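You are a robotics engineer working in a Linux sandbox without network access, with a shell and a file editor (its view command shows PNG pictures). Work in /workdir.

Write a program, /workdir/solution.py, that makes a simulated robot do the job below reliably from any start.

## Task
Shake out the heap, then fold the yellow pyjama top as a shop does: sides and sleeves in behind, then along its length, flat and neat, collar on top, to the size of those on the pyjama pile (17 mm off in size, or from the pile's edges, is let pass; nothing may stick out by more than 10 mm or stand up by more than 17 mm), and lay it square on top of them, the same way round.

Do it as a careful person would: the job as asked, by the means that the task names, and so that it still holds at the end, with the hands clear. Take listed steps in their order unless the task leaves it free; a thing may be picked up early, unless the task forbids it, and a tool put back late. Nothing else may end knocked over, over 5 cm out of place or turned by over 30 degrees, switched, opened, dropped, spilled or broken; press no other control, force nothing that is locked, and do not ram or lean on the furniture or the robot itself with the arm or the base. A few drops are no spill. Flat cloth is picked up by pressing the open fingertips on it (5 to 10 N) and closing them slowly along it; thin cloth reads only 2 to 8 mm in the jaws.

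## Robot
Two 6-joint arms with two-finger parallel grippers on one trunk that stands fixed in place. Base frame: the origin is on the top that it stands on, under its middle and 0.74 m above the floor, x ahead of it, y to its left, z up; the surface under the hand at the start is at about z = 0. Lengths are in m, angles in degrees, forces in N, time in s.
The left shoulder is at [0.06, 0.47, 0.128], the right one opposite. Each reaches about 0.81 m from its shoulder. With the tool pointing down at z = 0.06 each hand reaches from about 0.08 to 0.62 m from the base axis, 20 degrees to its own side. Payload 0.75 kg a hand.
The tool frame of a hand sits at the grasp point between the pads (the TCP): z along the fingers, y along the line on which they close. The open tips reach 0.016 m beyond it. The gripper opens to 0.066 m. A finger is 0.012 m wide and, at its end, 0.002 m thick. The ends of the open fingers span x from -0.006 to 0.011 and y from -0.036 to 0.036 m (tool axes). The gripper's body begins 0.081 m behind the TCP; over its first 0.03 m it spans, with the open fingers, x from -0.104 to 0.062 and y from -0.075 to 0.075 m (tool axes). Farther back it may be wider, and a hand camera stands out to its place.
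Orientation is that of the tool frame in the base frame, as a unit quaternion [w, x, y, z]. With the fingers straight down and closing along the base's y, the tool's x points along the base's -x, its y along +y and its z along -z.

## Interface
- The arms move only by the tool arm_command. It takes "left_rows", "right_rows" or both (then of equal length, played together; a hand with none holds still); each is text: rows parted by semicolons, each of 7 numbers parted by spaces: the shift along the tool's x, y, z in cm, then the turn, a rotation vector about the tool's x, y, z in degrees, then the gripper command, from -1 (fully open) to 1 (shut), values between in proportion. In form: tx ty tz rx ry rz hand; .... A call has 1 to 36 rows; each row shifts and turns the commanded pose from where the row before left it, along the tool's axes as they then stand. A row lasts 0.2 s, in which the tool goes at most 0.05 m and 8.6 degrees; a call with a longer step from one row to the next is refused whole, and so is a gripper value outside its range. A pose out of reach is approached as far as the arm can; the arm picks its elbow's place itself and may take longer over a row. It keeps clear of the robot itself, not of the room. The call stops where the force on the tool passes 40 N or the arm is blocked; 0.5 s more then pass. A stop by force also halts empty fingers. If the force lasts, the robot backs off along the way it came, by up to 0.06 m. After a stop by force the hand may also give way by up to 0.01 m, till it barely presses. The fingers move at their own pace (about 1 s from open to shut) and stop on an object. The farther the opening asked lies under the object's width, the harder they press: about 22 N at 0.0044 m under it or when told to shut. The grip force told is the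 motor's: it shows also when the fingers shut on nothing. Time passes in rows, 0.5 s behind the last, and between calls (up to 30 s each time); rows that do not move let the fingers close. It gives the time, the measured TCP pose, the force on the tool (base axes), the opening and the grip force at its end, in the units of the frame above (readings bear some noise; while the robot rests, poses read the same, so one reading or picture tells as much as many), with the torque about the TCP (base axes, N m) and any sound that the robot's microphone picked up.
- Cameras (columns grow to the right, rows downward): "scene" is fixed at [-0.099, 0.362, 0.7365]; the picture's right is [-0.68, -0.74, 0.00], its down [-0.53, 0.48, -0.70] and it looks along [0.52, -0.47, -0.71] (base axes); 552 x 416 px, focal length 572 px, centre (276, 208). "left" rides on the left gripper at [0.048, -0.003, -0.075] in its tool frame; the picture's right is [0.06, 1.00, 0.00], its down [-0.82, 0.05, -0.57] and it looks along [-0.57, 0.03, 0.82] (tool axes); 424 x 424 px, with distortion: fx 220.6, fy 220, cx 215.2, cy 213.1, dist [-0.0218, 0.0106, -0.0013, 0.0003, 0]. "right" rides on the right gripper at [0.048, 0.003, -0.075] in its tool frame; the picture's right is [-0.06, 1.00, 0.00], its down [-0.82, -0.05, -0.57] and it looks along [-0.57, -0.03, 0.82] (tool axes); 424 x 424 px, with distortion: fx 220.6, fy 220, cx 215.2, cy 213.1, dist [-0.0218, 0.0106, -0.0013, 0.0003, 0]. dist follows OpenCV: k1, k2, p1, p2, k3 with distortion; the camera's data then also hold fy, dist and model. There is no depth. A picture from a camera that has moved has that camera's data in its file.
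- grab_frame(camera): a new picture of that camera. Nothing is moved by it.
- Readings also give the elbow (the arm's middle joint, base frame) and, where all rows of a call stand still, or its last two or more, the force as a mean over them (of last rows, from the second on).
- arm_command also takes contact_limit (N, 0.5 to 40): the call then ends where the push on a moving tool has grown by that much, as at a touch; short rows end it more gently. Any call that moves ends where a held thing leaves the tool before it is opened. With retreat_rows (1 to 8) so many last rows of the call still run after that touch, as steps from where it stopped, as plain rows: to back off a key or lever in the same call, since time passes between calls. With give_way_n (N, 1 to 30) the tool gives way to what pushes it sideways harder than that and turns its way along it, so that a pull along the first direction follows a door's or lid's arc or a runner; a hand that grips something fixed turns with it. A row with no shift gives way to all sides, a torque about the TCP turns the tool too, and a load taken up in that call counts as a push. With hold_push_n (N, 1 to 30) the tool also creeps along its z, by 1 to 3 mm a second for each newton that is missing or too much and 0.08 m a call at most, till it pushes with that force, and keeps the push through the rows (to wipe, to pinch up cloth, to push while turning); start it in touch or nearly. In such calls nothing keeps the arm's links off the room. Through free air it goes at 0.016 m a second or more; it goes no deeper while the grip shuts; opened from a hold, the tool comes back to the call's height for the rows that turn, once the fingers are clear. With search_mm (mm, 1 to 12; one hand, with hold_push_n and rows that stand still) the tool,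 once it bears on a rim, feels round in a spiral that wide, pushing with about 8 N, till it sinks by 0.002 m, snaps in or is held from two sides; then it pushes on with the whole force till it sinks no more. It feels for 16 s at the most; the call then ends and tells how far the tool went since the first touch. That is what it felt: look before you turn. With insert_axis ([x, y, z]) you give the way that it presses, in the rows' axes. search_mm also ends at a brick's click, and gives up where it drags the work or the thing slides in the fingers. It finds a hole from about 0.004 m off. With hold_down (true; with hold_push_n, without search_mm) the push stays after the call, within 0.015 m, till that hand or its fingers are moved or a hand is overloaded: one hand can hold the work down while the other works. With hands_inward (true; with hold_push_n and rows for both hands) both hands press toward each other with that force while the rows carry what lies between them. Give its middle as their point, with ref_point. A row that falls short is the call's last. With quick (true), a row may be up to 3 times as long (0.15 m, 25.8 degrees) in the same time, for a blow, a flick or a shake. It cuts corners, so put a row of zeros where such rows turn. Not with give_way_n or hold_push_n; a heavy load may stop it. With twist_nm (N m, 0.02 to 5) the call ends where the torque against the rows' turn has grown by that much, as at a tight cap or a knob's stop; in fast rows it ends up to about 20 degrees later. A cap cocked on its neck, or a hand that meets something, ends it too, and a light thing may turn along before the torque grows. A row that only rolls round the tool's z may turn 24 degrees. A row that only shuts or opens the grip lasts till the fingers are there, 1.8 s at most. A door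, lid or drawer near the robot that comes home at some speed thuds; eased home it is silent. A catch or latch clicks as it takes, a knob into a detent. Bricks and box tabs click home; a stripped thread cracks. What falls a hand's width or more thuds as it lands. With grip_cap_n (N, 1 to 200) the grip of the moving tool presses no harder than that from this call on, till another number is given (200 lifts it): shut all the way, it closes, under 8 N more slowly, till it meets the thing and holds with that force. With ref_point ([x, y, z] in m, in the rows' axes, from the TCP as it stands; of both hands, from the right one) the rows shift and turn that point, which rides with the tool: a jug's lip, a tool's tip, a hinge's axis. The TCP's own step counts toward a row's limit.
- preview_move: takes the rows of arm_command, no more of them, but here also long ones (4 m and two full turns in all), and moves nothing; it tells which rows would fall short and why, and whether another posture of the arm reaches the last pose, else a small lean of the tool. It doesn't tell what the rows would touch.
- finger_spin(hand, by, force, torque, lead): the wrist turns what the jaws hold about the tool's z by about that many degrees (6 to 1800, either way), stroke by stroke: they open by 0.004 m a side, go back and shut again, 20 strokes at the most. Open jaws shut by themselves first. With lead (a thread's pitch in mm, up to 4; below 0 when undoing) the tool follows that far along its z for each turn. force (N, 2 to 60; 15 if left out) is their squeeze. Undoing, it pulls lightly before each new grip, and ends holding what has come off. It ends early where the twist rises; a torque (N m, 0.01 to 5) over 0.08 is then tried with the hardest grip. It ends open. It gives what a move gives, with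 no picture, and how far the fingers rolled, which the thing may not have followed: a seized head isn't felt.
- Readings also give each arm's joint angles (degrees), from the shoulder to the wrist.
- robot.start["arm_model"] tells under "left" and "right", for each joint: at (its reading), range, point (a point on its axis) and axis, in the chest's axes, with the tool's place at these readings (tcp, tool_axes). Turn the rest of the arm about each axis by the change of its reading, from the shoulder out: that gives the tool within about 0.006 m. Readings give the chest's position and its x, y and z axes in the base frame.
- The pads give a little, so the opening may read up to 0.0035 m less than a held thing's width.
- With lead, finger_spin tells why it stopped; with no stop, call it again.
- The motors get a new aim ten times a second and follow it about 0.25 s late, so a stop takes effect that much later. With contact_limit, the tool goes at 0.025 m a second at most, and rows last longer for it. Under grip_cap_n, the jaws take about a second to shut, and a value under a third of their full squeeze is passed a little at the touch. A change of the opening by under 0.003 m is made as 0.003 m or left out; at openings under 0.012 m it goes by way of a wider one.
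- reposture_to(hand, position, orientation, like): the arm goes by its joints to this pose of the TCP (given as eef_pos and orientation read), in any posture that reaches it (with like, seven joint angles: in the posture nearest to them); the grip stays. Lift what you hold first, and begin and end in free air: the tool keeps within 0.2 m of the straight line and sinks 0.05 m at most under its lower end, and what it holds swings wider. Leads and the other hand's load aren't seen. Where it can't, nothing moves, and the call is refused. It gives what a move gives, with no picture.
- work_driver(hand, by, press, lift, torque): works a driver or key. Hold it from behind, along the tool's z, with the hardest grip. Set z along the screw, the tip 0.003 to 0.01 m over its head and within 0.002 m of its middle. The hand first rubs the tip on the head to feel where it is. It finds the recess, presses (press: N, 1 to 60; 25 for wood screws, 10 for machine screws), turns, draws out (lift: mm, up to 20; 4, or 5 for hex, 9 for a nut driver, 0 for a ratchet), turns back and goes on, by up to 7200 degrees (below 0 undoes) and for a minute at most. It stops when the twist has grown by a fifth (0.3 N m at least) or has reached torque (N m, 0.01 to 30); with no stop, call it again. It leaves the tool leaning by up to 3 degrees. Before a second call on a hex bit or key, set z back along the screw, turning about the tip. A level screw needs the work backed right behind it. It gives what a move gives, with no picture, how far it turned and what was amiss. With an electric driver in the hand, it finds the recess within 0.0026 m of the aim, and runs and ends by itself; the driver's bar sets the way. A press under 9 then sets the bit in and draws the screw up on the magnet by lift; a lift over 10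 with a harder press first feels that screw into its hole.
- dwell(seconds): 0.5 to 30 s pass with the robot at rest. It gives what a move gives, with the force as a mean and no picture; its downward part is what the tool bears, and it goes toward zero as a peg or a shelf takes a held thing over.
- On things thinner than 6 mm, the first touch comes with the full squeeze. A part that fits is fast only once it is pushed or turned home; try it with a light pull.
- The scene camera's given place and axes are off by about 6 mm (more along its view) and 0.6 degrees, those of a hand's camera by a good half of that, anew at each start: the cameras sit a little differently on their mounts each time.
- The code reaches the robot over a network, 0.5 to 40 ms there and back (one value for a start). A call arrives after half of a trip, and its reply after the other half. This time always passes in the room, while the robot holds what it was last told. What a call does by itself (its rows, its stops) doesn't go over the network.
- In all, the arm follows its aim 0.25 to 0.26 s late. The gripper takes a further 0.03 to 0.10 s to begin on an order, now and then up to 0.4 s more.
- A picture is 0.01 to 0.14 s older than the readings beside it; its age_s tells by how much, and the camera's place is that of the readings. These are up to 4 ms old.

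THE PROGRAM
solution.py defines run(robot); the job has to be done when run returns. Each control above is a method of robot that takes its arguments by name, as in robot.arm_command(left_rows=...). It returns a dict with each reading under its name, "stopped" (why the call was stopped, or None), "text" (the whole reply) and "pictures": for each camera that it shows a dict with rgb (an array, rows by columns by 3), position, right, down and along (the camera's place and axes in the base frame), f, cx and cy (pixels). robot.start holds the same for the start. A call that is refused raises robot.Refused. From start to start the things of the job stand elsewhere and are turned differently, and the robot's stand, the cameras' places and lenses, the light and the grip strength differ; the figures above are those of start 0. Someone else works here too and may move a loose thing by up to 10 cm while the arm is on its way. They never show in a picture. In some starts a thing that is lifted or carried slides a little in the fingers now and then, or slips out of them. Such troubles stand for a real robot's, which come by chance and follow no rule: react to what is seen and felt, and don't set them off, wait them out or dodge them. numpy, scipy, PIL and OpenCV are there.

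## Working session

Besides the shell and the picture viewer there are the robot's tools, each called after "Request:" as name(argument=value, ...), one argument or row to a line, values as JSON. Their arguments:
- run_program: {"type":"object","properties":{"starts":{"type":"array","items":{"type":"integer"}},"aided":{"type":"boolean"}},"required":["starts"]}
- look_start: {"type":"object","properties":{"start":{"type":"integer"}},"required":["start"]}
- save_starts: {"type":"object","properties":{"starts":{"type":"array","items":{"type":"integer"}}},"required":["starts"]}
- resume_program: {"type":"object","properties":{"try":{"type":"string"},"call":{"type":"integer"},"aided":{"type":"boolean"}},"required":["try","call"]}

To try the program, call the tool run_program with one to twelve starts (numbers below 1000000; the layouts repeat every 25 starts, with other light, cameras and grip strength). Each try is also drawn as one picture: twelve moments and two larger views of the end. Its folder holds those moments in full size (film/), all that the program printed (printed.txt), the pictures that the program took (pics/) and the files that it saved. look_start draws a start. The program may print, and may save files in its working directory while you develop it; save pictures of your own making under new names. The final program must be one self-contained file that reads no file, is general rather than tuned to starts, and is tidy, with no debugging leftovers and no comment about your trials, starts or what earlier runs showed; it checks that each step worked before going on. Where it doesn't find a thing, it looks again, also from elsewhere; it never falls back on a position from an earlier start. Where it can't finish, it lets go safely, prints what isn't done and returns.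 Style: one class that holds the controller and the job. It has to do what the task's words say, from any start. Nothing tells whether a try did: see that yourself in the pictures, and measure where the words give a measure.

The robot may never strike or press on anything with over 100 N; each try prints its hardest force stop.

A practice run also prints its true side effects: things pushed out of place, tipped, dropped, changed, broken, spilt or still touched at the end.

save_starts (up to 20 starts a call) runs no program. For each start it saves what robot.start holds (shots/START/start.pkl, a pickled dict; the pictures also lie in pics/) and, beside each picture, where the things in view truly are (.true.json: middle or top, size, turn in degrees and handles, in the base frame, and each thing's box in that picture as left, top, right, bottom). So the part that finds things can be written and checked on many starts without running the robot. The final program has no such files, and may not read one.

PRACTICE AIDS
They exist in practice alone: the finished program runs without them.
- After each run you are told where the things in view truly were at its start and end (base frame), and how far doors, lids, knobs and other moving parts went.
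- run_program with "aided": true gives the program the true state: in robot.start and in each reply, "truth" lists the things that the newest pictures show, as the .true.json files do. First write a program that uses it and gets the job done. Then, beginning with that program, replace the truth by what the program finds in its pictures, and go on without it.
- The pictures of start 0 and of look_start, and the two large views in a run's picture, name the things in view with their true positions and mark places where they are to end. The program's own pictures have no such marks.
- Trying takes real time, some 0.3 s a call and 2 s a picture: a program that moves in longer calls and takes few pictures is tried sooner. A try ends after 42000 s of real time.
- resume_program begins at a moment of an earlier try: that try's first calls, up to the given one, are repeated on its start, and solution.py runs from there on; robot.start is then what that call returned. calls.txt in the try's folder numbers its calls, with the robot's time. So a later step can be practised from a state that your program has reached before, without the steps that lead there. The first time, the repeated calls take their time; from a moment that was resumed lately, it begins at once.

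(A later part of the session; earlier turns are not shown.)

View /workdir/pics/v.png

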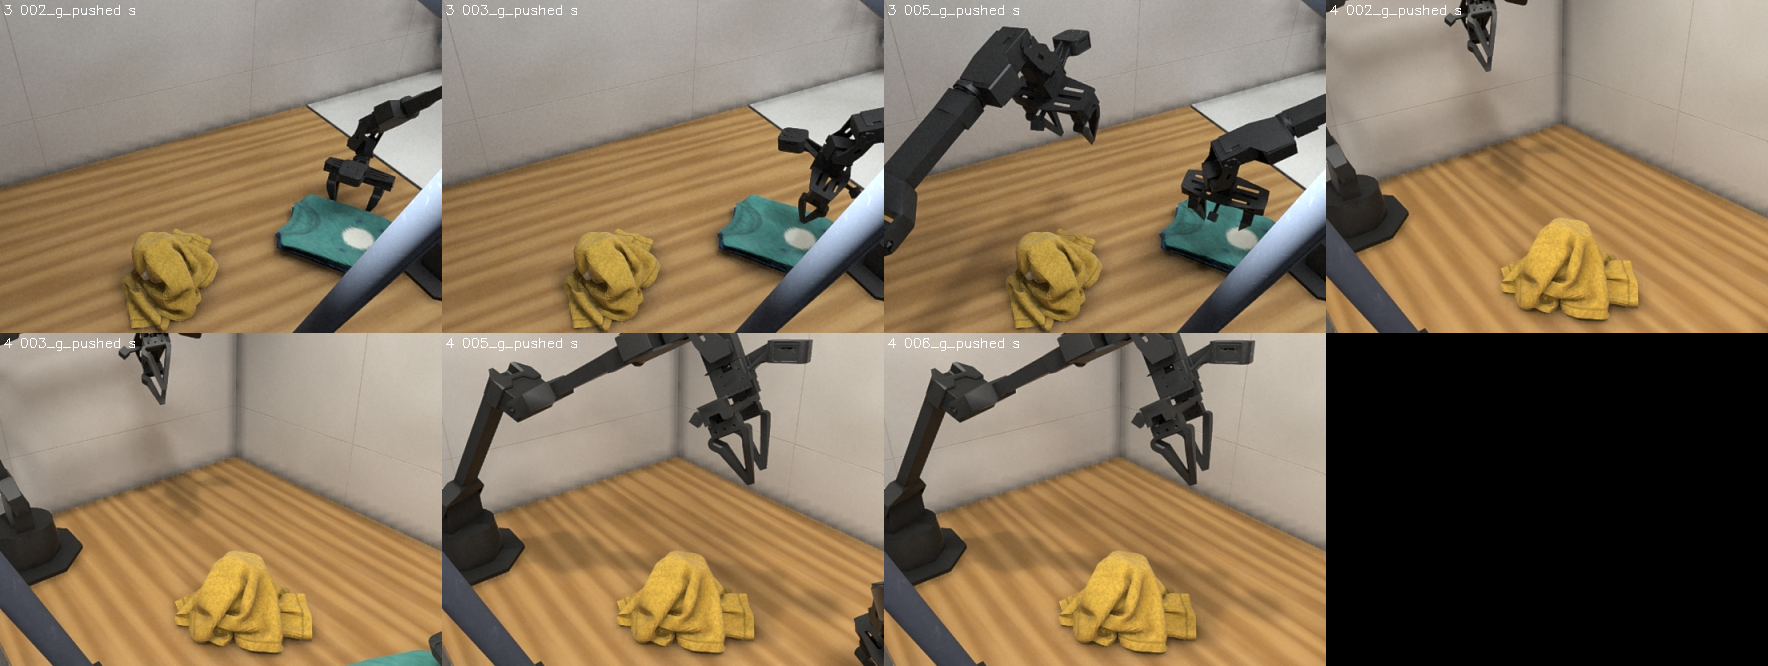

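```bash
cd /workdir; ls; ls dev; wc -l dev/*.py; ls runs | tail -30
```

```text
dev
pics
runs
shots
solution.py
start0
ba.py
ba2.py
ba3.py
core_arm.py
core_cam.py
core_head.py
core_see.py
devrun.py
e1.py
e2.py
e3.py
e4.py
fake.py
fake2.py
fk
gv.py
lib0.py
mk
mv.py
pn
push.py
tl.py
v1.py
v2.py
v3.py
vw.py
x1.py
x2.py
x3.py
xp.py
    40 dev/ba.py
    36 dev/ba2.py
    53 dev/ba3.py
   220 dev/core_arm.py
    90 dev/core_cam.py
   218 dev/core_head.py
   163 dev/core_see.py
    65 dev/devrun.py
    16 dev/e1.py
    37 dev/e2.py
    41 dev/e3.py
    59 dev/e4.py
    24 dev/fake.py
    71 dev/fake2.py
    11 dev/gv.py
   197 dev/lib0.py
    20 dev/mv.py
    37 dev/push.py
    26 dev/tl.py
     4 dev/v1.py
     6 dev/v2.py
     6 dev/v3.py
    47 dev/vw.py
   180 dev/x1.py
   209 dev/x2.py
   183 dev/x3.py
   210 dev/xp.py
  2269 total
009_start7
009_start8
009_start9
010_start0
010_start1
010_start10
010_start11
010_start2
010_start3
010_start4
010_start5
010_start6
010_start7
010_start8
010_start9
011_start0
011_start1
011_start10
011_start11
011_start2
011_start3
011_start4
011_start5
011_start6
011_start7
011_start8
011_start9
012_start11
012_start3
012_start4
```

```bash
cd /workdir/dev; cat core_head.py core_cam.py core_see.py
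```

```text
"""Shakes out a crumpled pyjama top, folds it as a shop does and lays it on the pile."""
import itertools
import math

import cv2
import numpy as np
from scipy.ndimage import map_coordinates
from scipy.optimize import least_squares
from scipy.spatial.transform import Rotation

cv2.setNumThreads(1)

HANDS = ("left", "right")
SIDE = {"left": 1.0, "right": -1.0}
UP = np.array([0.0, 0.0, 1.0])

# The arms: link lengths, the kink of the upper arm, joint ranges.
SHOULDER = {"left": np.array([0.06, 0.47, 0.128]), "right": np.array([0.06, -0.47, 0.128])}
UPPER_ARM, FOREARM, WRIST, KINK = 0.3059, 0.30, 0.20, 11.31
JOINT_LOW = np.array([-175.0, -104.0, 2.0, -175.0, 8.0, -175.0])
JOINT_HIGH = np.array([175.0, 70.0, 178.0, 175.0, 126.0, 175.0])
JOINT_SIGN = {"left": np.array([-1, 1, 1, -1, 1, -1]), "right": np.ones(6)}
TIP, FULL_OPENING, PRESS = 0.016, 0.066, 7.0
# Boxes (x, y and z ranges in tool axes) that enclose fingers, rail, camera mount and wrist.
GRIPPER = np.array([[(-0.012, 0.012), (-0.04, 0.04), (-0.08, 0.0)],
                    [(-0.035, 0.062), (-0.075, 0.075), (-0.112, -0.078)],
                    [(-0.125, 0.03), (-0.035, 0.035), (-0.17, -0.08)],
                    [(-0.04, 0.04), (-0.04, 0.04), (-0.24, -0.11)]])
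GRIPPER_POINTS = np.vstack([np.stack(np.meshgrid(*(np.linspace(*r, n) for r, n in zip(box, (4, 4, 3)))), -1).reshape(-1, 3)
                            for box in GRIPPER])

# The workplace: walls ahead and on the left, the camera mast at the origin.
WALL_X, WALL_Y, ELBOW_LIMIT, MAST_RADIUS = 0.735, 0.60, 0.515, 0.055


# The plan view of the table: rows run along x, columns along y.
CELL, PLAN_CORNER, PLAN_SHAPE = 0.002, np.array([-0.04, -0.60]), (388, 600)


def vec(*values):
    return np.array(values, float)


def unit(v):
    return np.asarray(v, float) / (np.linalg.norm(v) + 1e-12)


def heading_of(v):
    return math.degrees(math.atan2(v[1], v[0]))


def along(heading):
    return vec(math.cos(math.radians(heading)), math.sin(math.radians(heading)), 0.0)


def wrapped(degrees):
    return (degrees + 180.0) % 360.0 - 180.0


def turn(axis, degrees):
    return cv2.Rodrigues(unit(axis) * math.radians(degrees))[0]


def rotvec(R):
    return Rotation.from_matrix(R).as_rotvec()


def tool_axes(yaw, lean=0.0, toward=None):
    """Fingers down, closing across `yaw`, then leant so that they point toward a heading."""
    down = turn(UP, yaw) @ np.diag([-1.0, 1.0, -1.0])
    return turn(along((yaw if toward is None else toward) - 90.0), lean) @ down


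def outward(hand, p):
    """Heading from the hand's shoulder to a point."""
    return heading_of(np.asarray(p)[:2] - SHOULDER[hand][:2])


def forward_kinematics(hand, q):
    """TCP, tool axes, and a point and the direction of every joint's axis."""
    ahead, across = along(q[0]), along(q[0] + 90.0)
    upper, fore = math.radians(q[1] + KINK), math.radians(q[1] + q[2])
    elbow = SHOULDER[hand] + UPPER_ARM * (math.sin(upper) * ahead + math.cos(upper) * UP)
    forearm = math.sin(fore) * ahead + math.cos(fore) * UP
    wrist = elbow + FOREARM * forearm
    rolled = tool_axes(q[0], 180.0 - q[1] - q[2]) @ turn(UP, q[3])
    R = rolled @ turn((0, 1, 0), q[4]) @ turn(UP, q[5])
    points = np.array([SHOULDER[hand], SHOULDER[hand], elbow, wrist, wrist, wrist])
    return wrist + WRIST * R[:, 2], R, points, np.array([UP, across, across, forearm, rolled[:, 1], R[:, 2]])


def inverse_kinematics(hand, p, R):
    """Joint angles for a pose, or None where the arm is too short."""
    w = p - WRIST * R[:, 2] - SHOULDER[hand]
    d = np.linalg.norm(w)
    if not 0.1 < d < UPPER_ARM + FOREARM - 1e-4:
        return None
    upper = math.degrees(math.atan2(math.hypot(w[0], w[1]), w[2])
                         - math.acos((UPPER_ARM ** 2 + d * d - FOREARM ** 2) / (2 * UPPER_ARM * d)))
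    bend = 180.0 - math.degrees(math.acos((UPPER_ARM ** 2 + FOREARM ** 2 - d * d) / (2 * UPPER_ARM * FOREARM)))
    M = tool_axes(heading_of(w), 180.0 - upper - bend).T @ R
    wrist = np.degrees([math.atan2(M[1, 2], M[0, 2]), math.acos(np.clip(M[2, 2], -1, 1)), math.atan2(M[2, 1], -M[2, 0])])
    return vec(heading_of(w), upper - KINK, bend + KINK, *wrist)


def elbow_y(hand, q):
    return SHOULDER[hand][1] + UPPER_ARM * math.sin(math.radians(q[1] + KINK)) * math.sin(math.radians(q[0]))


def off_the_wall(hand, q):
    """Joint angles with the upper arm brought forward until the elbow clears the wall."""
    while elbow_y(hand, q) > ELBOW_LIMIT and q[1] < -KINK:
        q = q + (0, 1, -1, 0, 0, 0)
    return q


def feasible(hand, p, R, margin=1.0):
    """Whether the arm reaches the pose with room at its joints, clear of walls, mast and table."""
    q = inverse_kinematics(hand, p, R)
    if q is None or q[2] < KINK + 12 + 8 * margin or abs(q[3]) > 120:
        return False
    if np.any(q < JOINT_LOW + 4 + 3 * margin) or np.any(q > JOINT_HIGH - 4 - 3 * margin):
        return False
    if elbow_y(hand, q) > ELBOW_LIMIT - 0.008 * margin:
        return False
    body = GRIPPER_POINTS @ R.T + p
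    low = body[body[:, 2] < 0.16]
    return (body[:, 0].max() < WALL_X - 0.015 and body[:, 1].max() < WALL_Y - 0.02 and body[48:, 2].min() > 0.012
            and np.all(np.hypot(low[:, 0], low[:, 1]) > MAST_RADIUS + 0.01))


def leant_into_reach(hand, p, R, margin=1.0):
    """The orientation nearest to R, leaning along the arm, in which the hand reaches p."""
    axis = along(outward(hand, p) - 90.0)
    for lean in sorted(range(-60, 101, 2), key=abs):
        leant = turn(axis, lean) @ R
        if feasible(hand, p, leant, margin):
            return leant
    raise RuntimeError(f"the {hand} hand cannot reach {np.round(p, 2)}")


def clearance(pose_a, pose_b):
    """Distance between two grippers."""
    nearest = np.inf
    for (p, R), (q, S) in ((pose_a, pose_b), (pose_b, pose_a)):
        local = ((GRIPPER_POINTS @ R.T + p - q) @ S)[:, None]
        outside = np.maximum(0.0, np.maximum(GRIPPER[:, :, 0] - local, local - GRIPPER[:, :, 1]))
        nearest = min(nearest, np.linalg.norm(outside, axis=2).min())
    return nearest


def between(pose_a, pose_b, share):
    return (pose_a[0] + share * (pose_b[0] - pose_a[0]),
            pose_a[1] @ cv2.Rodrigues(share * rotvec(pose_a[1].T @ pose_b[1]))[0])


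def rows_between(pose_a, pose_b, pace, degrees):
    return max(1, math.ceil(np.linalg.norm(pose_b[0] - pose_a[0]) / pace),
               math.ceil(np.degrees(np.linalg.norm(rotvec(pose_a[1].T @ pose_b[1]))) / degrees))


def reaching(hand, tips, R):
    """The TCP pose that puts the fingertips at a point, leaning from R no more than the arm needs."""
    for _ in range(2):
        R = leant_into_reach(hand, tips - TIP * R[:, 2], R)
    return tips - TIP * R[:, 2], R


def pinch_axes(spots):
    """For each hand's (spot, heading of closing), the least leaning axes that keep both fingertips level and the hands apart."""
    choices = []
    for hand, (spot, heading) in spots.items():
        options = []
        for yaw in (heading - 90.0, heading + 90.0):
            for lean in range(-50, 51, 5):
                R = tool_axes(yaw, lean)
                p = spot - TIP * R[:, 2]
                if feasible(hand, p, R) and feasible(hand, p + 0.05 * UP, R):
                    options.append((abs(lean) + 0.2 * abs(inverse_kinematics(hand, p, R)[5]), p, R))
        choices.append(options)
    for choice in sorted(itertools.product(*choices), key=lambda choice: sum(option[0] for option in choice)):
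        if len(choice) == 1 or clearance(choice[0][1:], choice[1][1:]) > 0.03:
            return {hand: option[2] for hand, option in zip(spots, choice)}
    raise RuntimeError("the cloth lies where the hands cannot pinch it")


def looking_at(hand, p, target, tilt=6.0, roll=0.0):
    """Tool axes that point the fingers from p at a target, rolled about them and tilted back."""
    z = unit(target - p)
    x = -along(outward(hand, p))
    x = unit(x - z * (x @ z))
    return np.stack([x, np.cross(z, x), z], 1) @ turn(UP, roll) @ turn((0, 1, 0), tilt)


def view_pose(hand, p, target):
    """A pose at or near p from which the hand's camera has a target in its free view."""
    for _ in range(60):
        R = looking_at(hand, p, target)
        if feasible(hand, p, R):
            return p, R
        p = p + 0.01 * unit(vec(0.16, 0.34 * SIDE[hand], 0.3) - p)
    raise RuntimeError(f"the {hand} hand cannot look at {np.round(target, 2)}")


def bearing_views(hand, skip, count=13):
    """Poses that look at the table from places, tilts and rolls which differ widely."""
    poses = []
    for k in itertools.count(500 * skip):
        ahead, aside, high, tilt, roll = (0.5 + k * np.sqrt([2, 3, 5, 7, 11])) % 1
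        target = vec(0.3, 0.04, 0.03) if hand == "left" or len(poses) % 2 else vec(0.38, -0.3, 0.0)
        p = vec(0.18 + 0.36 * ahead, SIDE[hand] * (0.42 * aside - 0.05), 0.2 + 0.22 * high)
        R = looking_at(hand, p, target, 25 * tilt - 3, 160 * roll - 80)
        if R[2, 2] < -0.6 and feasible(hand, p, R, 2):
            poses.append((roll, (p, R)))
        if len(poses) == count:
            return [pose for _, pose in sorted(poses, key=lambda item: item[0])]


def camera_axes(picture):
    u, _, v = np.linalg.svd(np.stack([picture["right"], picture["down"], picture["along"]], 1))
    return u @ v


def lens(picture):
    K = np.array([[picture["f"], 0, picture["cx"]], [0, picture.get("fy", picture["f"]), picture["cy"]], [0, 0, 1]], float)
    return K, np.asarray(picture.get("dist", np.zeros(5)), float)


def sight_rays(picture, pixels):
    """Unit directions, in the camera's axes, of pixels."""
    flat = cv2.undistortPoints(np.asarray(pixels, float).reshape(-1, 1, 2), *lens(picture)).reshape(-1, 2)
    rays = np.c_[flat, np.ones(len(flat))]
    return rays / np.linalg.norm(rays, axis=1, keepdims=True)


def finger_mask(picture):
    """The pixels that the open fingers hide in a hand camera's picture."""
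    mask = np.zeros(picture["rgb"].shape[:2], np.uint8)
    if "dist" in picture:
        cv2.fillPoly(mask, [np.array([(160, 150), (0, 188), (0, 424), (80, 424), (165, 195)]),
                            np.array([(278, 150), (424, 188), (424, 424), (345, 424), (275, 195)])], 1)
    return mask


def features(picture):
    """Sight rays and descriptors of the picture's distinct spots, the black robot left out."""
    rgb = picture["rgb"]
    value = cv2.GaussianBlur(rgb.max(2), (0, 0), 2)
    hidden = cv2.dilate((value < 0.42 * np.median(value)).astype(np.uint8), np.ones((7, 7), np.uint8)) | finger_mask(picture)
    spots, described = cv2.SIFT_create(700, contrastThreshold=0.012).detectAndCompute(
        cv2.cvtColor(rgb, cv2.COLOR_RGB2GRAY), 255 * (1 - hidden))
    if len(spots) < 2:
        return np.zeros((0, 3)), np.zeros((0, 128), np.float32)
    return sight_rays(picture, [s.pt for s in spots]), np.sqrt(described / (described.sum(1, keepdims=True) + 1e-9))


def corrected_camera(picture, errors):
    """Place and axes of a camera, given the errors of its mount and of its arm's joint readings."""
    position, axes = np.asarray(picture["position"], float), picture["axes"]
    mount_turn = cv2.Rodrigues(errors[6:9])[0]
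    if picture["camera"] == "scene":
        return position + errors[9:], mount_turn @ axes
    p, R = forward_kinematics(picture["camera"], picture["joints"])[:2]
    q, S = forward_kinematics(picture["camera"], picture["joints"] + np.degrees(errors[:6]))[:2]
    return q + S @ (R.T @ (position - p) + errors[9:]), S @ mount_turn @ R.T @ axes


def calibrate(pictures):
    """Errors of joints and mounts that make the sight rays to matching spots meet; and the rays that do, per camera."""
    found = [features(picture) for picture in pictures]
    matcher, pairs = cv2.BFMatcher(), []
    for i, (rays_i, described_i) in enumerate(found):
        for j, (rays_j, described_j) in enumerate(found[:i]):
            if min(len(rays_i), len(rays_j)) < 2 or np.linalg.norm(pictures[i]["position"] - pictures[j]["position"]) < 0.02:
                continue
            good = [m for m, second in matcher.knnMatch(described_i, described_j, k=2) if m.distance < 0.78 * second.distance]
            if len(good) >= 6:
                pairs += [(i, j, *rays_i[m.queryIdx], *rays_j[m.trainIdx]) for m in good]
    if not pairs:
        raise RuntimeError("the cameras show nothing to take their bearings from")
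    pairs = np.array(pairs)
    first, second = pairs[:, 0].astype(int), pairs[:, 1].astype(int)
    cameras = HANDS + ("scene",)
    owner = np.array([cameras.index(picture["camera"]) for picture in pictures])
    arm_spread = [0.02, 0.01, 0.01] + [0.06] * 3 + [0.005] * 3 + [0.003] * 3
    spread = np.array(arm_spread * 2 + [1e-6] * 6 + [0.008] * 3 + [0.006] * 3)

    def misses(x):
        placed = [corrected_camera(picture, x.reshape(3, 12)[k]) for picture, k in zip(pictures, owner)]
        positions, axes = np.array([c[0] for c in placed]), np.array([c[1] for c in placed])
        a = np.einsum("nij,nj->ni", axes[first], pairs[:, 2:5])
        b = np.einsum("nij,nj->ni", axes[second], pairs[:, 5:8])
        base = positions[first] - positions[second]
        normal_a, normal_b = np.cross(base, a), np.cross(base, b)
        return (a * normal_b).sum(1) / np.sqrt((normal_a ** 2).sum(1) + (normal_b ** 2).sum(1) + 1e-12)

    x = np.zeros(len(spread))
    for scale in [0.06] * 3 + [0.03] * 3 + [0.012] * 3 + [0.006] * 3 + [0.003] * 5:
        miss = misses(x)
        weight = 0.3 / scale ** 2 / (1 + (miss / scale) ** 2) ** 2
        slopes = np.stack([(misses(x + 1e-6 * step) - miss) / 1e-6 for step in np.eye(len(x))], 1)
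        x -= np.linalg.solve(slopes.T @ (slopes * weight[:, None]) + np.diag(spread ** -2.0),
                             slopes.T @ (weight * miss) + x / spread ** 2)
    meet = np.abs(misses(x)) < 0.004
    support = {camera: int(np.sum(meet & ((owner[first] == k) | (owner[second] == k)))) for k, camera in enumerate(cameras)}
    return dict(zip(cameras, x.reshape(3, 12))), support


def cells_to_table(cells):
    """Table coordinates of OpenCV points (column, row) of the plan view."""
    return PLAN_CORNER + CELL * np.asarray(cells, float).reshape(-1, 2)[:, ::-1]


def project(picture, points):
    """Pixels of points and their distance ahead of the camera."""
    local = (np.asarray(points, np.float32) - picture["place"].astype(np.float32)) @ picture["view"].astype(np.float32)
    depth = np.maximum(local[..., 2], 1e-3)
    x, y = np.clip(local[..., 0] / depth, -1.6, 1.6), np.clip(local[..., 1] / depth, -1.6, 1.6)
    K, (k1, k2, p1, p2, k3) = lens(picture)
    r2 = x * x + y * y
    radial = 1 + r2 * (k1 + r2 * (k2 + r2 * k3))
    u = K[0, 0] * (x * radial + 2 * p1 * x * y + p2 * (r2 + 2 * x * x)) + K[0, 2]
    v = K[1, 1] * (y * radial + p1 * (r2 + 2 * y * y) + 2 * p2 * x * y) + K[1, 2]
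    return np.stack([u, v], -1).astype(np.float32), depth


def plan_points(height, step=1):
    rows, columns = np.mgrid[:PLAN_SHAPE[0]:step, :PLAN_SHAPE[1]:step]
    return np.stack([PLAN_CORNER[0] + CELL * rows, PLAN_CORNER[1] + CELL * columns, np.full(rows.shape, height)], -1)


def colour_layers(picture):
    """Per pixel, from 0 to 1: yellow cloth, the pile's top, white print, and not hidden by the robot.

    Colours are judged against the wood of the table in the same picture.
    """
    def chroma(blur):
        smooth = cv2.GaussianBlur(picture["rgb"].astype(np.float32), (0, 0), blur)
        log = np.log(smooth + 3)
        return np.stack([log[..., 0] - log[..., 1], log[..., 1] - log[..., 2], smooth.max(2)], -1)

    fine, coarse, fingers = chroma(0.7), chroma(1.6), finger_mask(picture)
    on_table = cv2.remap(coarse * (1 - fingers)[..., None], project(picture, plan_points(0.0, 3))[0], None, cv2.INTER_NEAREST)
    warm = on_table[(on_table[..., 0] > 0.08) & (on_table[..., 1] > 0.2) & (on_table[..., 2] > 35)]
    if len(warm) < 50:
        return np.zeros(fingers.shape + (4,), np.float32)
    tint = warm[:, 1] - warm[:, 0]
    wood = np.median(warm[tint < np.percentile(tint, 15) + 0.16], 0)
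    red, yellow = fine[..., 0] - wood[0], fine[..., 1] - wood[1]
    neutral = (np.abs(coarse[..., 0] - wood[0] + 0.25) < 0.22) & (np.abs(coarse[..., 1] - wood[1] + 0.42) < 0.25)
    robot = (neutral & (coarse[..., 2] < 0.55 * wood[2])) | (coarse[..., 2] < 0.2 * wood[2])
    hidden = cv2.dilate(cv2.morphologyEx(robot.astype(np.uint8), cv2.MORPH_OPEN, np.ones((5, 5), np.uint8)) | fingers,
                        np.ones((7, 7), np.uint8))
    cloth = np.clip((yellow - red - 0.05) / 0.26, 0, 1) * (red > -0.3) * (yellow > 0)
    pile = np.clip((-red - 0.2) / 0.35, 0, 1) * np.clip((yellow + 0.8) / 0.2, 0, 1)
    white = (yellow < -0.25) & (red > -0.42) & (fine[..., 2] > 0.85 * wood[2])
    return np.stack([cloth, pile, white, 1 - hidden], -1).astype(np.float32)


def plan_views(pictures, height):
    """Each picture's colour layers laid on a level plane, and how much each cell of it counts."""
    points, layers, weights = plan_points(height), [], []
    for picture in pictures:
        pixels, depth = project(picture, points)
        flat = cv2.remap(picture["layers"], pixels, None, cv2.INTER_LINEAR)
        steep = (picture["place"][2] - height) / np.linalg.norm(points - picture["place"], axis=2)
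        layers.append(flat[..., :3])
        weights.append((flat[..., 3] > 0.99) * np.clip(steep - 0.35, 0, 1) ** 2 / depth ** 2)
    return np.array(layers), np.array(weights, np.float32)


def plan(pictures, height):
    """The blended plan view: layers for cloth, pile and print, and where anything was seen."""
    layers, weights = plan_views(pictures, height)
    total = weights.sum(0)
    return (layers * weights[..., None]).sum(0) / (total[..., None] + 1e-9), total > 0


def largest_patch(mask):
    """The largest connected part of a mask, with its holes filled."""
    mask = cv2.morphologyEx(mask.astype(np.uint8), cv2.MORPH_OPEN, np.ones((3, 3), np.uint8))
    contours = cv2.findContours(mask, cv2.RETR_EXTERNAL, cv2.CHAIN_APPROX_NONE)[0]
    patch = np.zeros(mask.shape, np.uint8)
    if contours:
        cv2.drawContours(patch, [max(contours, key=cv2.contourArea)], -1, 1, cv2.FILLED)
    return patch


def outline(patch):
    """Points on the table round a patch."""
    contours = cv2.findContours(patch, cv2.RETR_EXTERNAL, cv2.CHAIN_APPROX_NONE)[0]
    if not contours:
        raise RuntimeError("the cloth is not to be seen")
    return cells_to_table(max(contours, key=len))


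def cloth_patch(pictures, height):
    """The yellow top in plan, its print included, and the area of the print that shows."""
    layers = plan(pictures, height)[0]
    yellow = largest_patch(layers[..., 0] > 0.5)
    hull = cv2.fillConvexPoly(np.zeros_like(yellow), cv2.convexHull(cv2.findNonZero(yellow)), 1) if yellow.any() else yellow
    white = cv2.morphologyEx((layers[..., 2] > 0.5).astype(np.uint8), cv2.MORPH_OPEN, np.ones((3, 3), np.uint8)) & hull
    return largest_patch(cv2.morphologyEx(yellow | white, cv2.MORPH_CLOSE, np.ones((3, 3), np.uint8))), white


def footprint(pictures, height=0.006):
    """The part of the table that a heap covers from all sides."""
    layers, weights = plan_views(pictures, height)
    bare = ((np.maximum(layers[..., 0], layers[..., 2]) < 0.3) * weights).sum(0)
    return largest_patch(bare < 0.12 * weights.sum(0))


def distance_field(patch):
    """A function that tells how far points lie outside a patch (below zero: inside)."""
    field = cv2.distanceTransform(1 - patch, cv2.DIST_L2, 5) - cv2.distanceTransform(patch, cv2.DIST_L2, 5)
    field = CELL * (field - 0.5 * np.sign(field))
    return lambda points: map_coordinates(field, ((np.asarray(points)[:, :2] - PLAN_CORNER) / CELL).T, order=1, mode="nearest")


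def tip_of(patch, point, radius=0.035):
    """The direction in which the cloth spreads from a point of its outline."""
    near = cells_to_table(cv2.findNonZero(patch)) - point
    return unit(vec(*near[np.linalg.norm(near, axis=1) < radius].mean(0), 0.0))


def spot(end, length, aside, height=0.0):
    """A point given by its distance from a square end, along the cloth and to the left of that."""
    return end["middle"] + length * along(end["heading"]) + aside * along(end["heading"] + 90) + height * UP


def seen_from(end, points):
    """Distances of table points from a square end, along the cloth and to the left of that."""
    return (np.asarray(points)[..., :2] - end["middle"][:2]) @ np.stack([along(end["heading"]), along(end["heading"] + 90)], 1)[:2]


def square_end(patch, width, depth, near=None):
    """The end of a patch that is most like the end of a strip of this width, with straight sides `depth` long.

    Gives its middle, the heading into the cloth, its width, and the share of its edges that lie as they should.
    """
    distance = distance_field(patch)
    across, down = np.linspace(-0.45, 0.45, 31), np.linspace(0.012, depth, 20)

    def misses(x):
        end = {"middle": vec(x[0], x[1], 0), "heading": 1000 * x[2]}
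        return distance(np.vstack([spot(end, 0.0, x[3] * across[:, None])] + [spot(end, down[:, None], side * x[3] / 2) for side in (-1, 1)]))

    edge = outline(patch)
    centre = cells_to_table(cv2.findNonZero(patch)).mean(0)
    corners = cv2.approxPolyDP(cv2.convexHull(edge.astype(np.float32)), 0.004, True).reshape(-1, 2)
    guesses = []
    for a, b in itertools.permutations(corners.astype(float), 2):
        heading = heading_of(b - a) + 90
        if 0.6 * width < np.linalg.norm(b - a) < 1.25 * width and along(heading)[:2] @ (centre - a) > 0:
            if near is None or abs(wrapped(heading - near)) < 35:
                guesses.append(vec(*(a + b) / 2, heading / 1000, np.linalg.norm(b - a)))
    fits = []
    for x in sorted(guesses, key=lambda x: np.minimum(np.abs(misses(x)), 0.03).sum())[:6]:
        for scale in (0.01, 0.003):
            x = least_squares(misses, x, loss="cauchy", f_scale=scale, x_scale=0.01, diff_step=1e-3, max_nfev=25).x
        fit = np.mean(1 / (1 + (misses(x) / 0.007) ** 4))
        fits.append((fit - 2 * abs(x[3] - width), {"middle": vec(x[0], x[1], 0), "heading": wrapped(1000 * x[2]), "width": x[3], "fit": fit}))
    return max(fits, key=lambda item: item[0])[1] if fits else None


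def length_of(end, patch, half_width):
    """How far a patch reaches from its square end, within a band round its middle."""
    local = seen_from(end, outline(patch))
    return local[np.abs(local[:, 1]) < half_width, 0].max() + CELL / 2
```

```bash
cd /workdir/dev; cat core_arm.py
```

```text
class Job:
    """Drives the two arms and their cameras through the job."""

    def __init__(self, robot):
        self.robot, self.reply = robot, robot.start
        self.errors = {camera: np.zeros(12) for camera in HANDS + ("scene",)}
        self.sent = {hand: self.reading(hand) for hand in HANDS}
        self.opening = {hand: FULL_OPENING for hand in HANDS}
        self.pressed = set()

    # ---- Arms. Plans are made in true poses; the arms are told, and read, poses that carry their joints' errors.

    def reading(self, hand):
        return vec(*self.reply[hand + "_eef_pos"]), Rotation.from_quat(np.roll(self.reply[hand + "_orientation"], -1)).as_matrix()

    def with_errors(self, hand, pose, sign):
        q = inverse_kinematics(hand, *pose)
        return pose if q is None else forward_kinematics(hand, q + sign * np.degrees(self.errors[hand][:6]))[:2]

    def aim(self, hand):
        """The true pose that the hand was last sent to."""
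        return self.with_errors(hand, self.sent[hand], 1)

    def tips(self, hand):
        """Where the fingertips truly are."""
        p, R = self.with_errors(hand, self.reading(hand), 1)
        return p + TIP * R[:, 2]

    def gap(self, hand):
        return self.reply[hand + "_finger_gap"]

    def send(self, paths, **options):
        """Plays a list of true poses with openings per hand; returns why it was stopped, if it was."""
        reach = 3 if options.get("quick") else 1
        rows, ends = {hand: [] for hand in paths}, {hand: [] for hand in paths}
        last = {hand: self.sent[hand] for hand in paths}
        for steps in zip(*paths.values()):
            goals = {hand: self.with_errors(hand, step[:2], -1) for hand, step in zip(paths, steps)}
            parts = max(rows_between(last[hand], goals[hand], 0.0495 * reach, 8.5 * reach) for hand in paths)
            for hand, step in zip(paths, steps):
                for p, R in [between(last[hand], goals[hand], k / parts) for k in range(1, parts + 1)]:
                    q, S = last[hand]
                    numbers = (*(100 * (p - q) @ S), *np.degrees(rotvec(S.T @ R)), 1 - 2 * step[2] / FULL_OPENING)
                    rows[hand].append(" ".join(f"{number:.4f}" for number in numbers))
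                    ends[hand].append(((p, R), step[2]))
                    last[hand] = p, R
        for first in range(0, max(map(len, rows.values())), 36):
            self.reply = self.robot.arm_command(**{hand + "_rows": "; ".join(rows[hand][first:first + 36]) for hand in paths}, **options)
            for hand in paths:
                self.sent[hand], self.opening[hand] = ends[hand][first:first + 36][-1]
            if self.reply["stopped"]:
                self.sent.update({hand: self.reading(hand) for hand in paths})
                return self.reply["stopped"]
        return None

    def route(self, legs, start=None):
        """Poses, row by row, along straight legs; raises where an arm cannot follow or the hands come too near.

        A leg maps hands to (fingertip position, axes, opening), and may hold a "pace" (m a row) and a least number of "rows".
        """
        hands = [hand for hand in HANDS if any(hand in leg for leg in legs)]
        now = {hand: (start or {}).get(hand) or (*self.aim(hand), self.opening[hand]) for hand in HANDS}
        paths = {hand: [] for hand in hands}
        for leg in legs:
            goals = dict(now)
            for lean in range(0, 45, 4):
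                for hand in set(hands) & set(leg):
                    tips, R, opening = leg[hand]
                    goals[hand] = (*reaching(hand, tips, turn(along(-90 * SIDE[hand] - 90), lean) @ R), opening)
                if clearance(goals["left"][:2], goals["right"][:2]) > 0.03:
                    break
            count = max(leg.get("rows", 1), *(rows_between(now[hand], goals[hand], leg.get("pace", 0.047), 8.2 * max(1, leg.get("pace", 0) / 0.05))
                                              for hand in hands))
            for hand in hands:
                for k in range(1, count + 1):
                    p, R = between(now[hand], goals[hand], k / count)
                    paths[hand].append((p, R if feasible(hand, p, R, 0) else leant_into_reach(hand, p, R, 0.3), goals[hand][2]))
            now = goals
        for hand in hands:
            if np.abs(np.diff([inverse_kinematics(hand, p, R)[5] for p, R, _ in paths[hand]])).max(initial=0) > 90:
                raise RuntimeError(f"the {hand} wrist cannot turn that far")
        if not self.apart(paths):
            raise RuntimeError("the hands would meet")
        return paths

    def apart(self, paths):
        count = max(map(len, paths.values()))
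        left, right = (paths.get(hand) or [self.aim(hand)] * count for hand in HANDS)
        return all(np.linalg.norm(a[0] - b[0]) > 0.45 or clearance(a[:2], b[:2]) > 0.015 for a, b in zip(left, right))

    def move(self, *legs, **options):
        return self.send(self.route(legs), **options)

    def swing(self, goals):
        """Takes empty hands through free air, by their joints, to (TCP, axes, opening)."""
        ends = {hand: (inverse_kinematics(hand, *self.aim(hand)), inverse_kinematics(hand, *goal[:2])) for hand, goal in goals.items()}

        def poses(hand, count):
            return [forward_kinematics(hand, off_the_wall(hand, q))[:2] for q in np.linspace(*ends[hand], count + 1)]

        count = max(1, *(math.ceil(1.05 * sum(rows_between(a, b, 0.00495, 0.85) for a, b in zip(way, way[1:])) / 10)
                         for way in (poses(hand, 4) for hand in goals)))
        paths = {hand: [(*pose, goals[hand][2]) for pose in poses(hand, count)[1:]] for hand in goals}
        if len(paths) == 2 and not self.apart(paths):
            first = next((hand for hand in HANDS if self.apart({hand: paths[hand]})), None)
            if first is None:
                raise RuntimeError("the hands would meet")
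            self.swing({first: goals[first]})
            return self.swing({hand: goals[hand] for hand in goals if hand != first})
        stopped = self.send(paths)
        if stopped:
            raise RuntimeError(f"a hand was held up on its way: {stopped}")

    # ---- Cameras.

    def take(self, camera):
        picture = dict(self.robot.grab_frame(camera=camera)["pictures"][camera], camera=camera)
        picture["position"], picture["axes"] = vec(*picture["position"]), camera_axes(picture)
        if camera in HANDS:
            picture["joints"] = vec(*self.reply[camera + "_joint angles"])[[0, 1, 3, 4, 5, 6]] * JOINT_SIGN[camera]
        return picture

    def placed(self, picture):
        picture["place"], picture["view"] = corrected_camera(picture, self.errors[picture["camera"]])
        picture["layers"] = colour_layers(picture)
        return picture

    def view_from(self, views):
        """Pictures from poses (TCP, axes) of one hand or both."""
        self.swing({hand: (*pose, FULL_OPENING) for hand, pose in views.items()})
        return [self.take(hand) for hand in views]

    def park(self, *hands):
        self.swing({hand: (*view_pose(hand, vec(0.33, 0.33 * SIDE[hand], 0.34), vec(0.33, 0.0, 0.0)), FULL_OPENING) for hand in hands})
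        for hand in set(hands) & self.pressed:
            self.settle(hand)

    def settle(self, hand):
        """Restates the hand's aim outright, as pressing shifts it by an amount that is not told."""
        p, R = self.sent[hand]
        self.reply = self.robot.reposture_to(hand=hand, position=p.tolist(), orientation=np.roll(Rotation.from_matrix(R).as_quat(), 1).tolist(),
                                             like=list(self.reply[hand + "_joint angles"]))
        self.pressed.discard(hand)

    def take_bearings(self):
        """Looks at the table from many sides, and finds the errors of the joints from what the pictures have in common."""
        pictures = []
        for rounds in range(3):
            for hand in HANDS:
                self.park(*HANDS)
                for pose in bearing_views(hand, rounds):
                    pictures += self.view_from({hand: pose})
                pictures.append(self.take("scene"))
            self.errors, support = calibrate(pictures)
            if min(support[hand] for hand in HANDS) > 500:
                return [self.placed(picture) for picture in pictures if picture["camera"] in HANDS]
        raise RuntimeError("the cameras show too little to take their bearings from")

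    def survey(self, centre, radius=0.25):
        """Pictures of the table round a centre, by both hands."""
        pictures, height = [], min(0.38, 0.18 + radius)
        for ahead, across in ((-1, -0.3), (0, 0.3), (1, 0.0)):
            pictures += self.view_from({
                hand: view_pose(hand, vec(centre[0] - 0.03 + 0.4 * ahead * radius, centre[1] + 0.17 * SIDE[hand], height),
                                vec(centre[0] + 0.55 * ahead * radius, centre[1] - across * radius * SIDE[hand], 0.0))
                for hand in HANDS})
        return [self.placed(picture) for picture in pictures]

    # ---- Taking hold of cloth and letting it go.

    def pinch(self, grasps, style=None, least=0.0015):
        """Presses the open fingertips on the cloth at its edge and closes them along it, deeper in after a miss.

        A grasp is (point of the edge, direction into the cloth, axes). Returns how far from the edge each hand holds.
        """
        first, opening, sweep, tilt, press = style or self.v["style"]
        poses = {hand: (edge + (first - opening / 2) * inward, turn(np.cross(inward, UP), tilt) @ R) for hand, (edge, inward, R) in grasps.items()}
        self.swing({hand: (*reaching(hand, p + 0.13 * UP, R), opening) for hand, (p, R) in poses.items()})
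        self.move({hand: (p + 0.03 * UP, R, opening) for hand, (p, R) in poses.items()})
        depths = {}
        for hand, (centre, R) in poses.items():
            inward, across = grasps[hand][1], np.cross(UP, grasps[hand][1])
            for deeper, aside in ((0, 0), (0.004, 0.004), (0.008, -0.004), (0.013, 0)):
                tips = centre + deeper * inward + aside * across
                self.move({hand: (tips + 0.02 * UP, R, opening)}, {"rows": 2, hand: (tips + 0.003 * UP, R, opening)})
                self.press_and_close(hand, sweep * opening / 2 * inward, press)
                self.note("PINCH", self.stage, hand, (first, opening, sweep, tilt, press), deeper, self.gap(hand))
                if self.gap(hand) >= least:
                    depths[hand] = first + deeper
                    break
                self.move({hand: (self.here(hand)[0], R, 0.02)}, {hand: (self.here(hand)[0] + 0.02 * UP, R, 0.02)})
            else:
                raise RuntimeError("the fingers get no hold on the cloth")
        return depths

    def press_and_close(self, hand, shift, press):
        (p, R), opening = self.aim(hand), self.opening[hand]
        path = [(p, R, opening)] * 5 + [(p + min(k, 6) / 6 * shift, R, opening * max(0, 1 - (k - 1) / 6)) for k in range(1, 9)]
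        self.pressed.add(hand)
        if self.send({hand: path}, hold_push_n=press, insert_axis=(-R[2]).round(4).tolist()):
            self.send({hand: [(*self.aim(hand), 0.0)]})
        else:
            p, R = self.sent[hand]
            self.sent[hand] = vec(p[0], p[1], self.reading(hand)[0][2] - 0.005), R

    def holds(self, *hands):
        return all(self.gap(hand) > 0.0008 for hand in hands)

    def here(self, hand):
        """The fingertips' place and the axes that the hand was last sent to."""
        p, R = self.aim(hand)
        return p + TIP * R[:, 2], R

    def let_go(self, aways, opening=0.035):
        """Opens the fingers and draws them up and away."""
        now = {hand: self.here(hand) for hand in aways}
        self.move({hand: (p, R, opening) for hand, (p, R) in now.items()},
                  {"rows": 2, **{hand: (p + aways[hand] + 0.04 * UP, R, opening) for hand, (p, R) in now.items()}},
                  {hand: (p + aways[hand] + 0.12 * UP, R, opening) for hand, (p, R) in now.items()})
```

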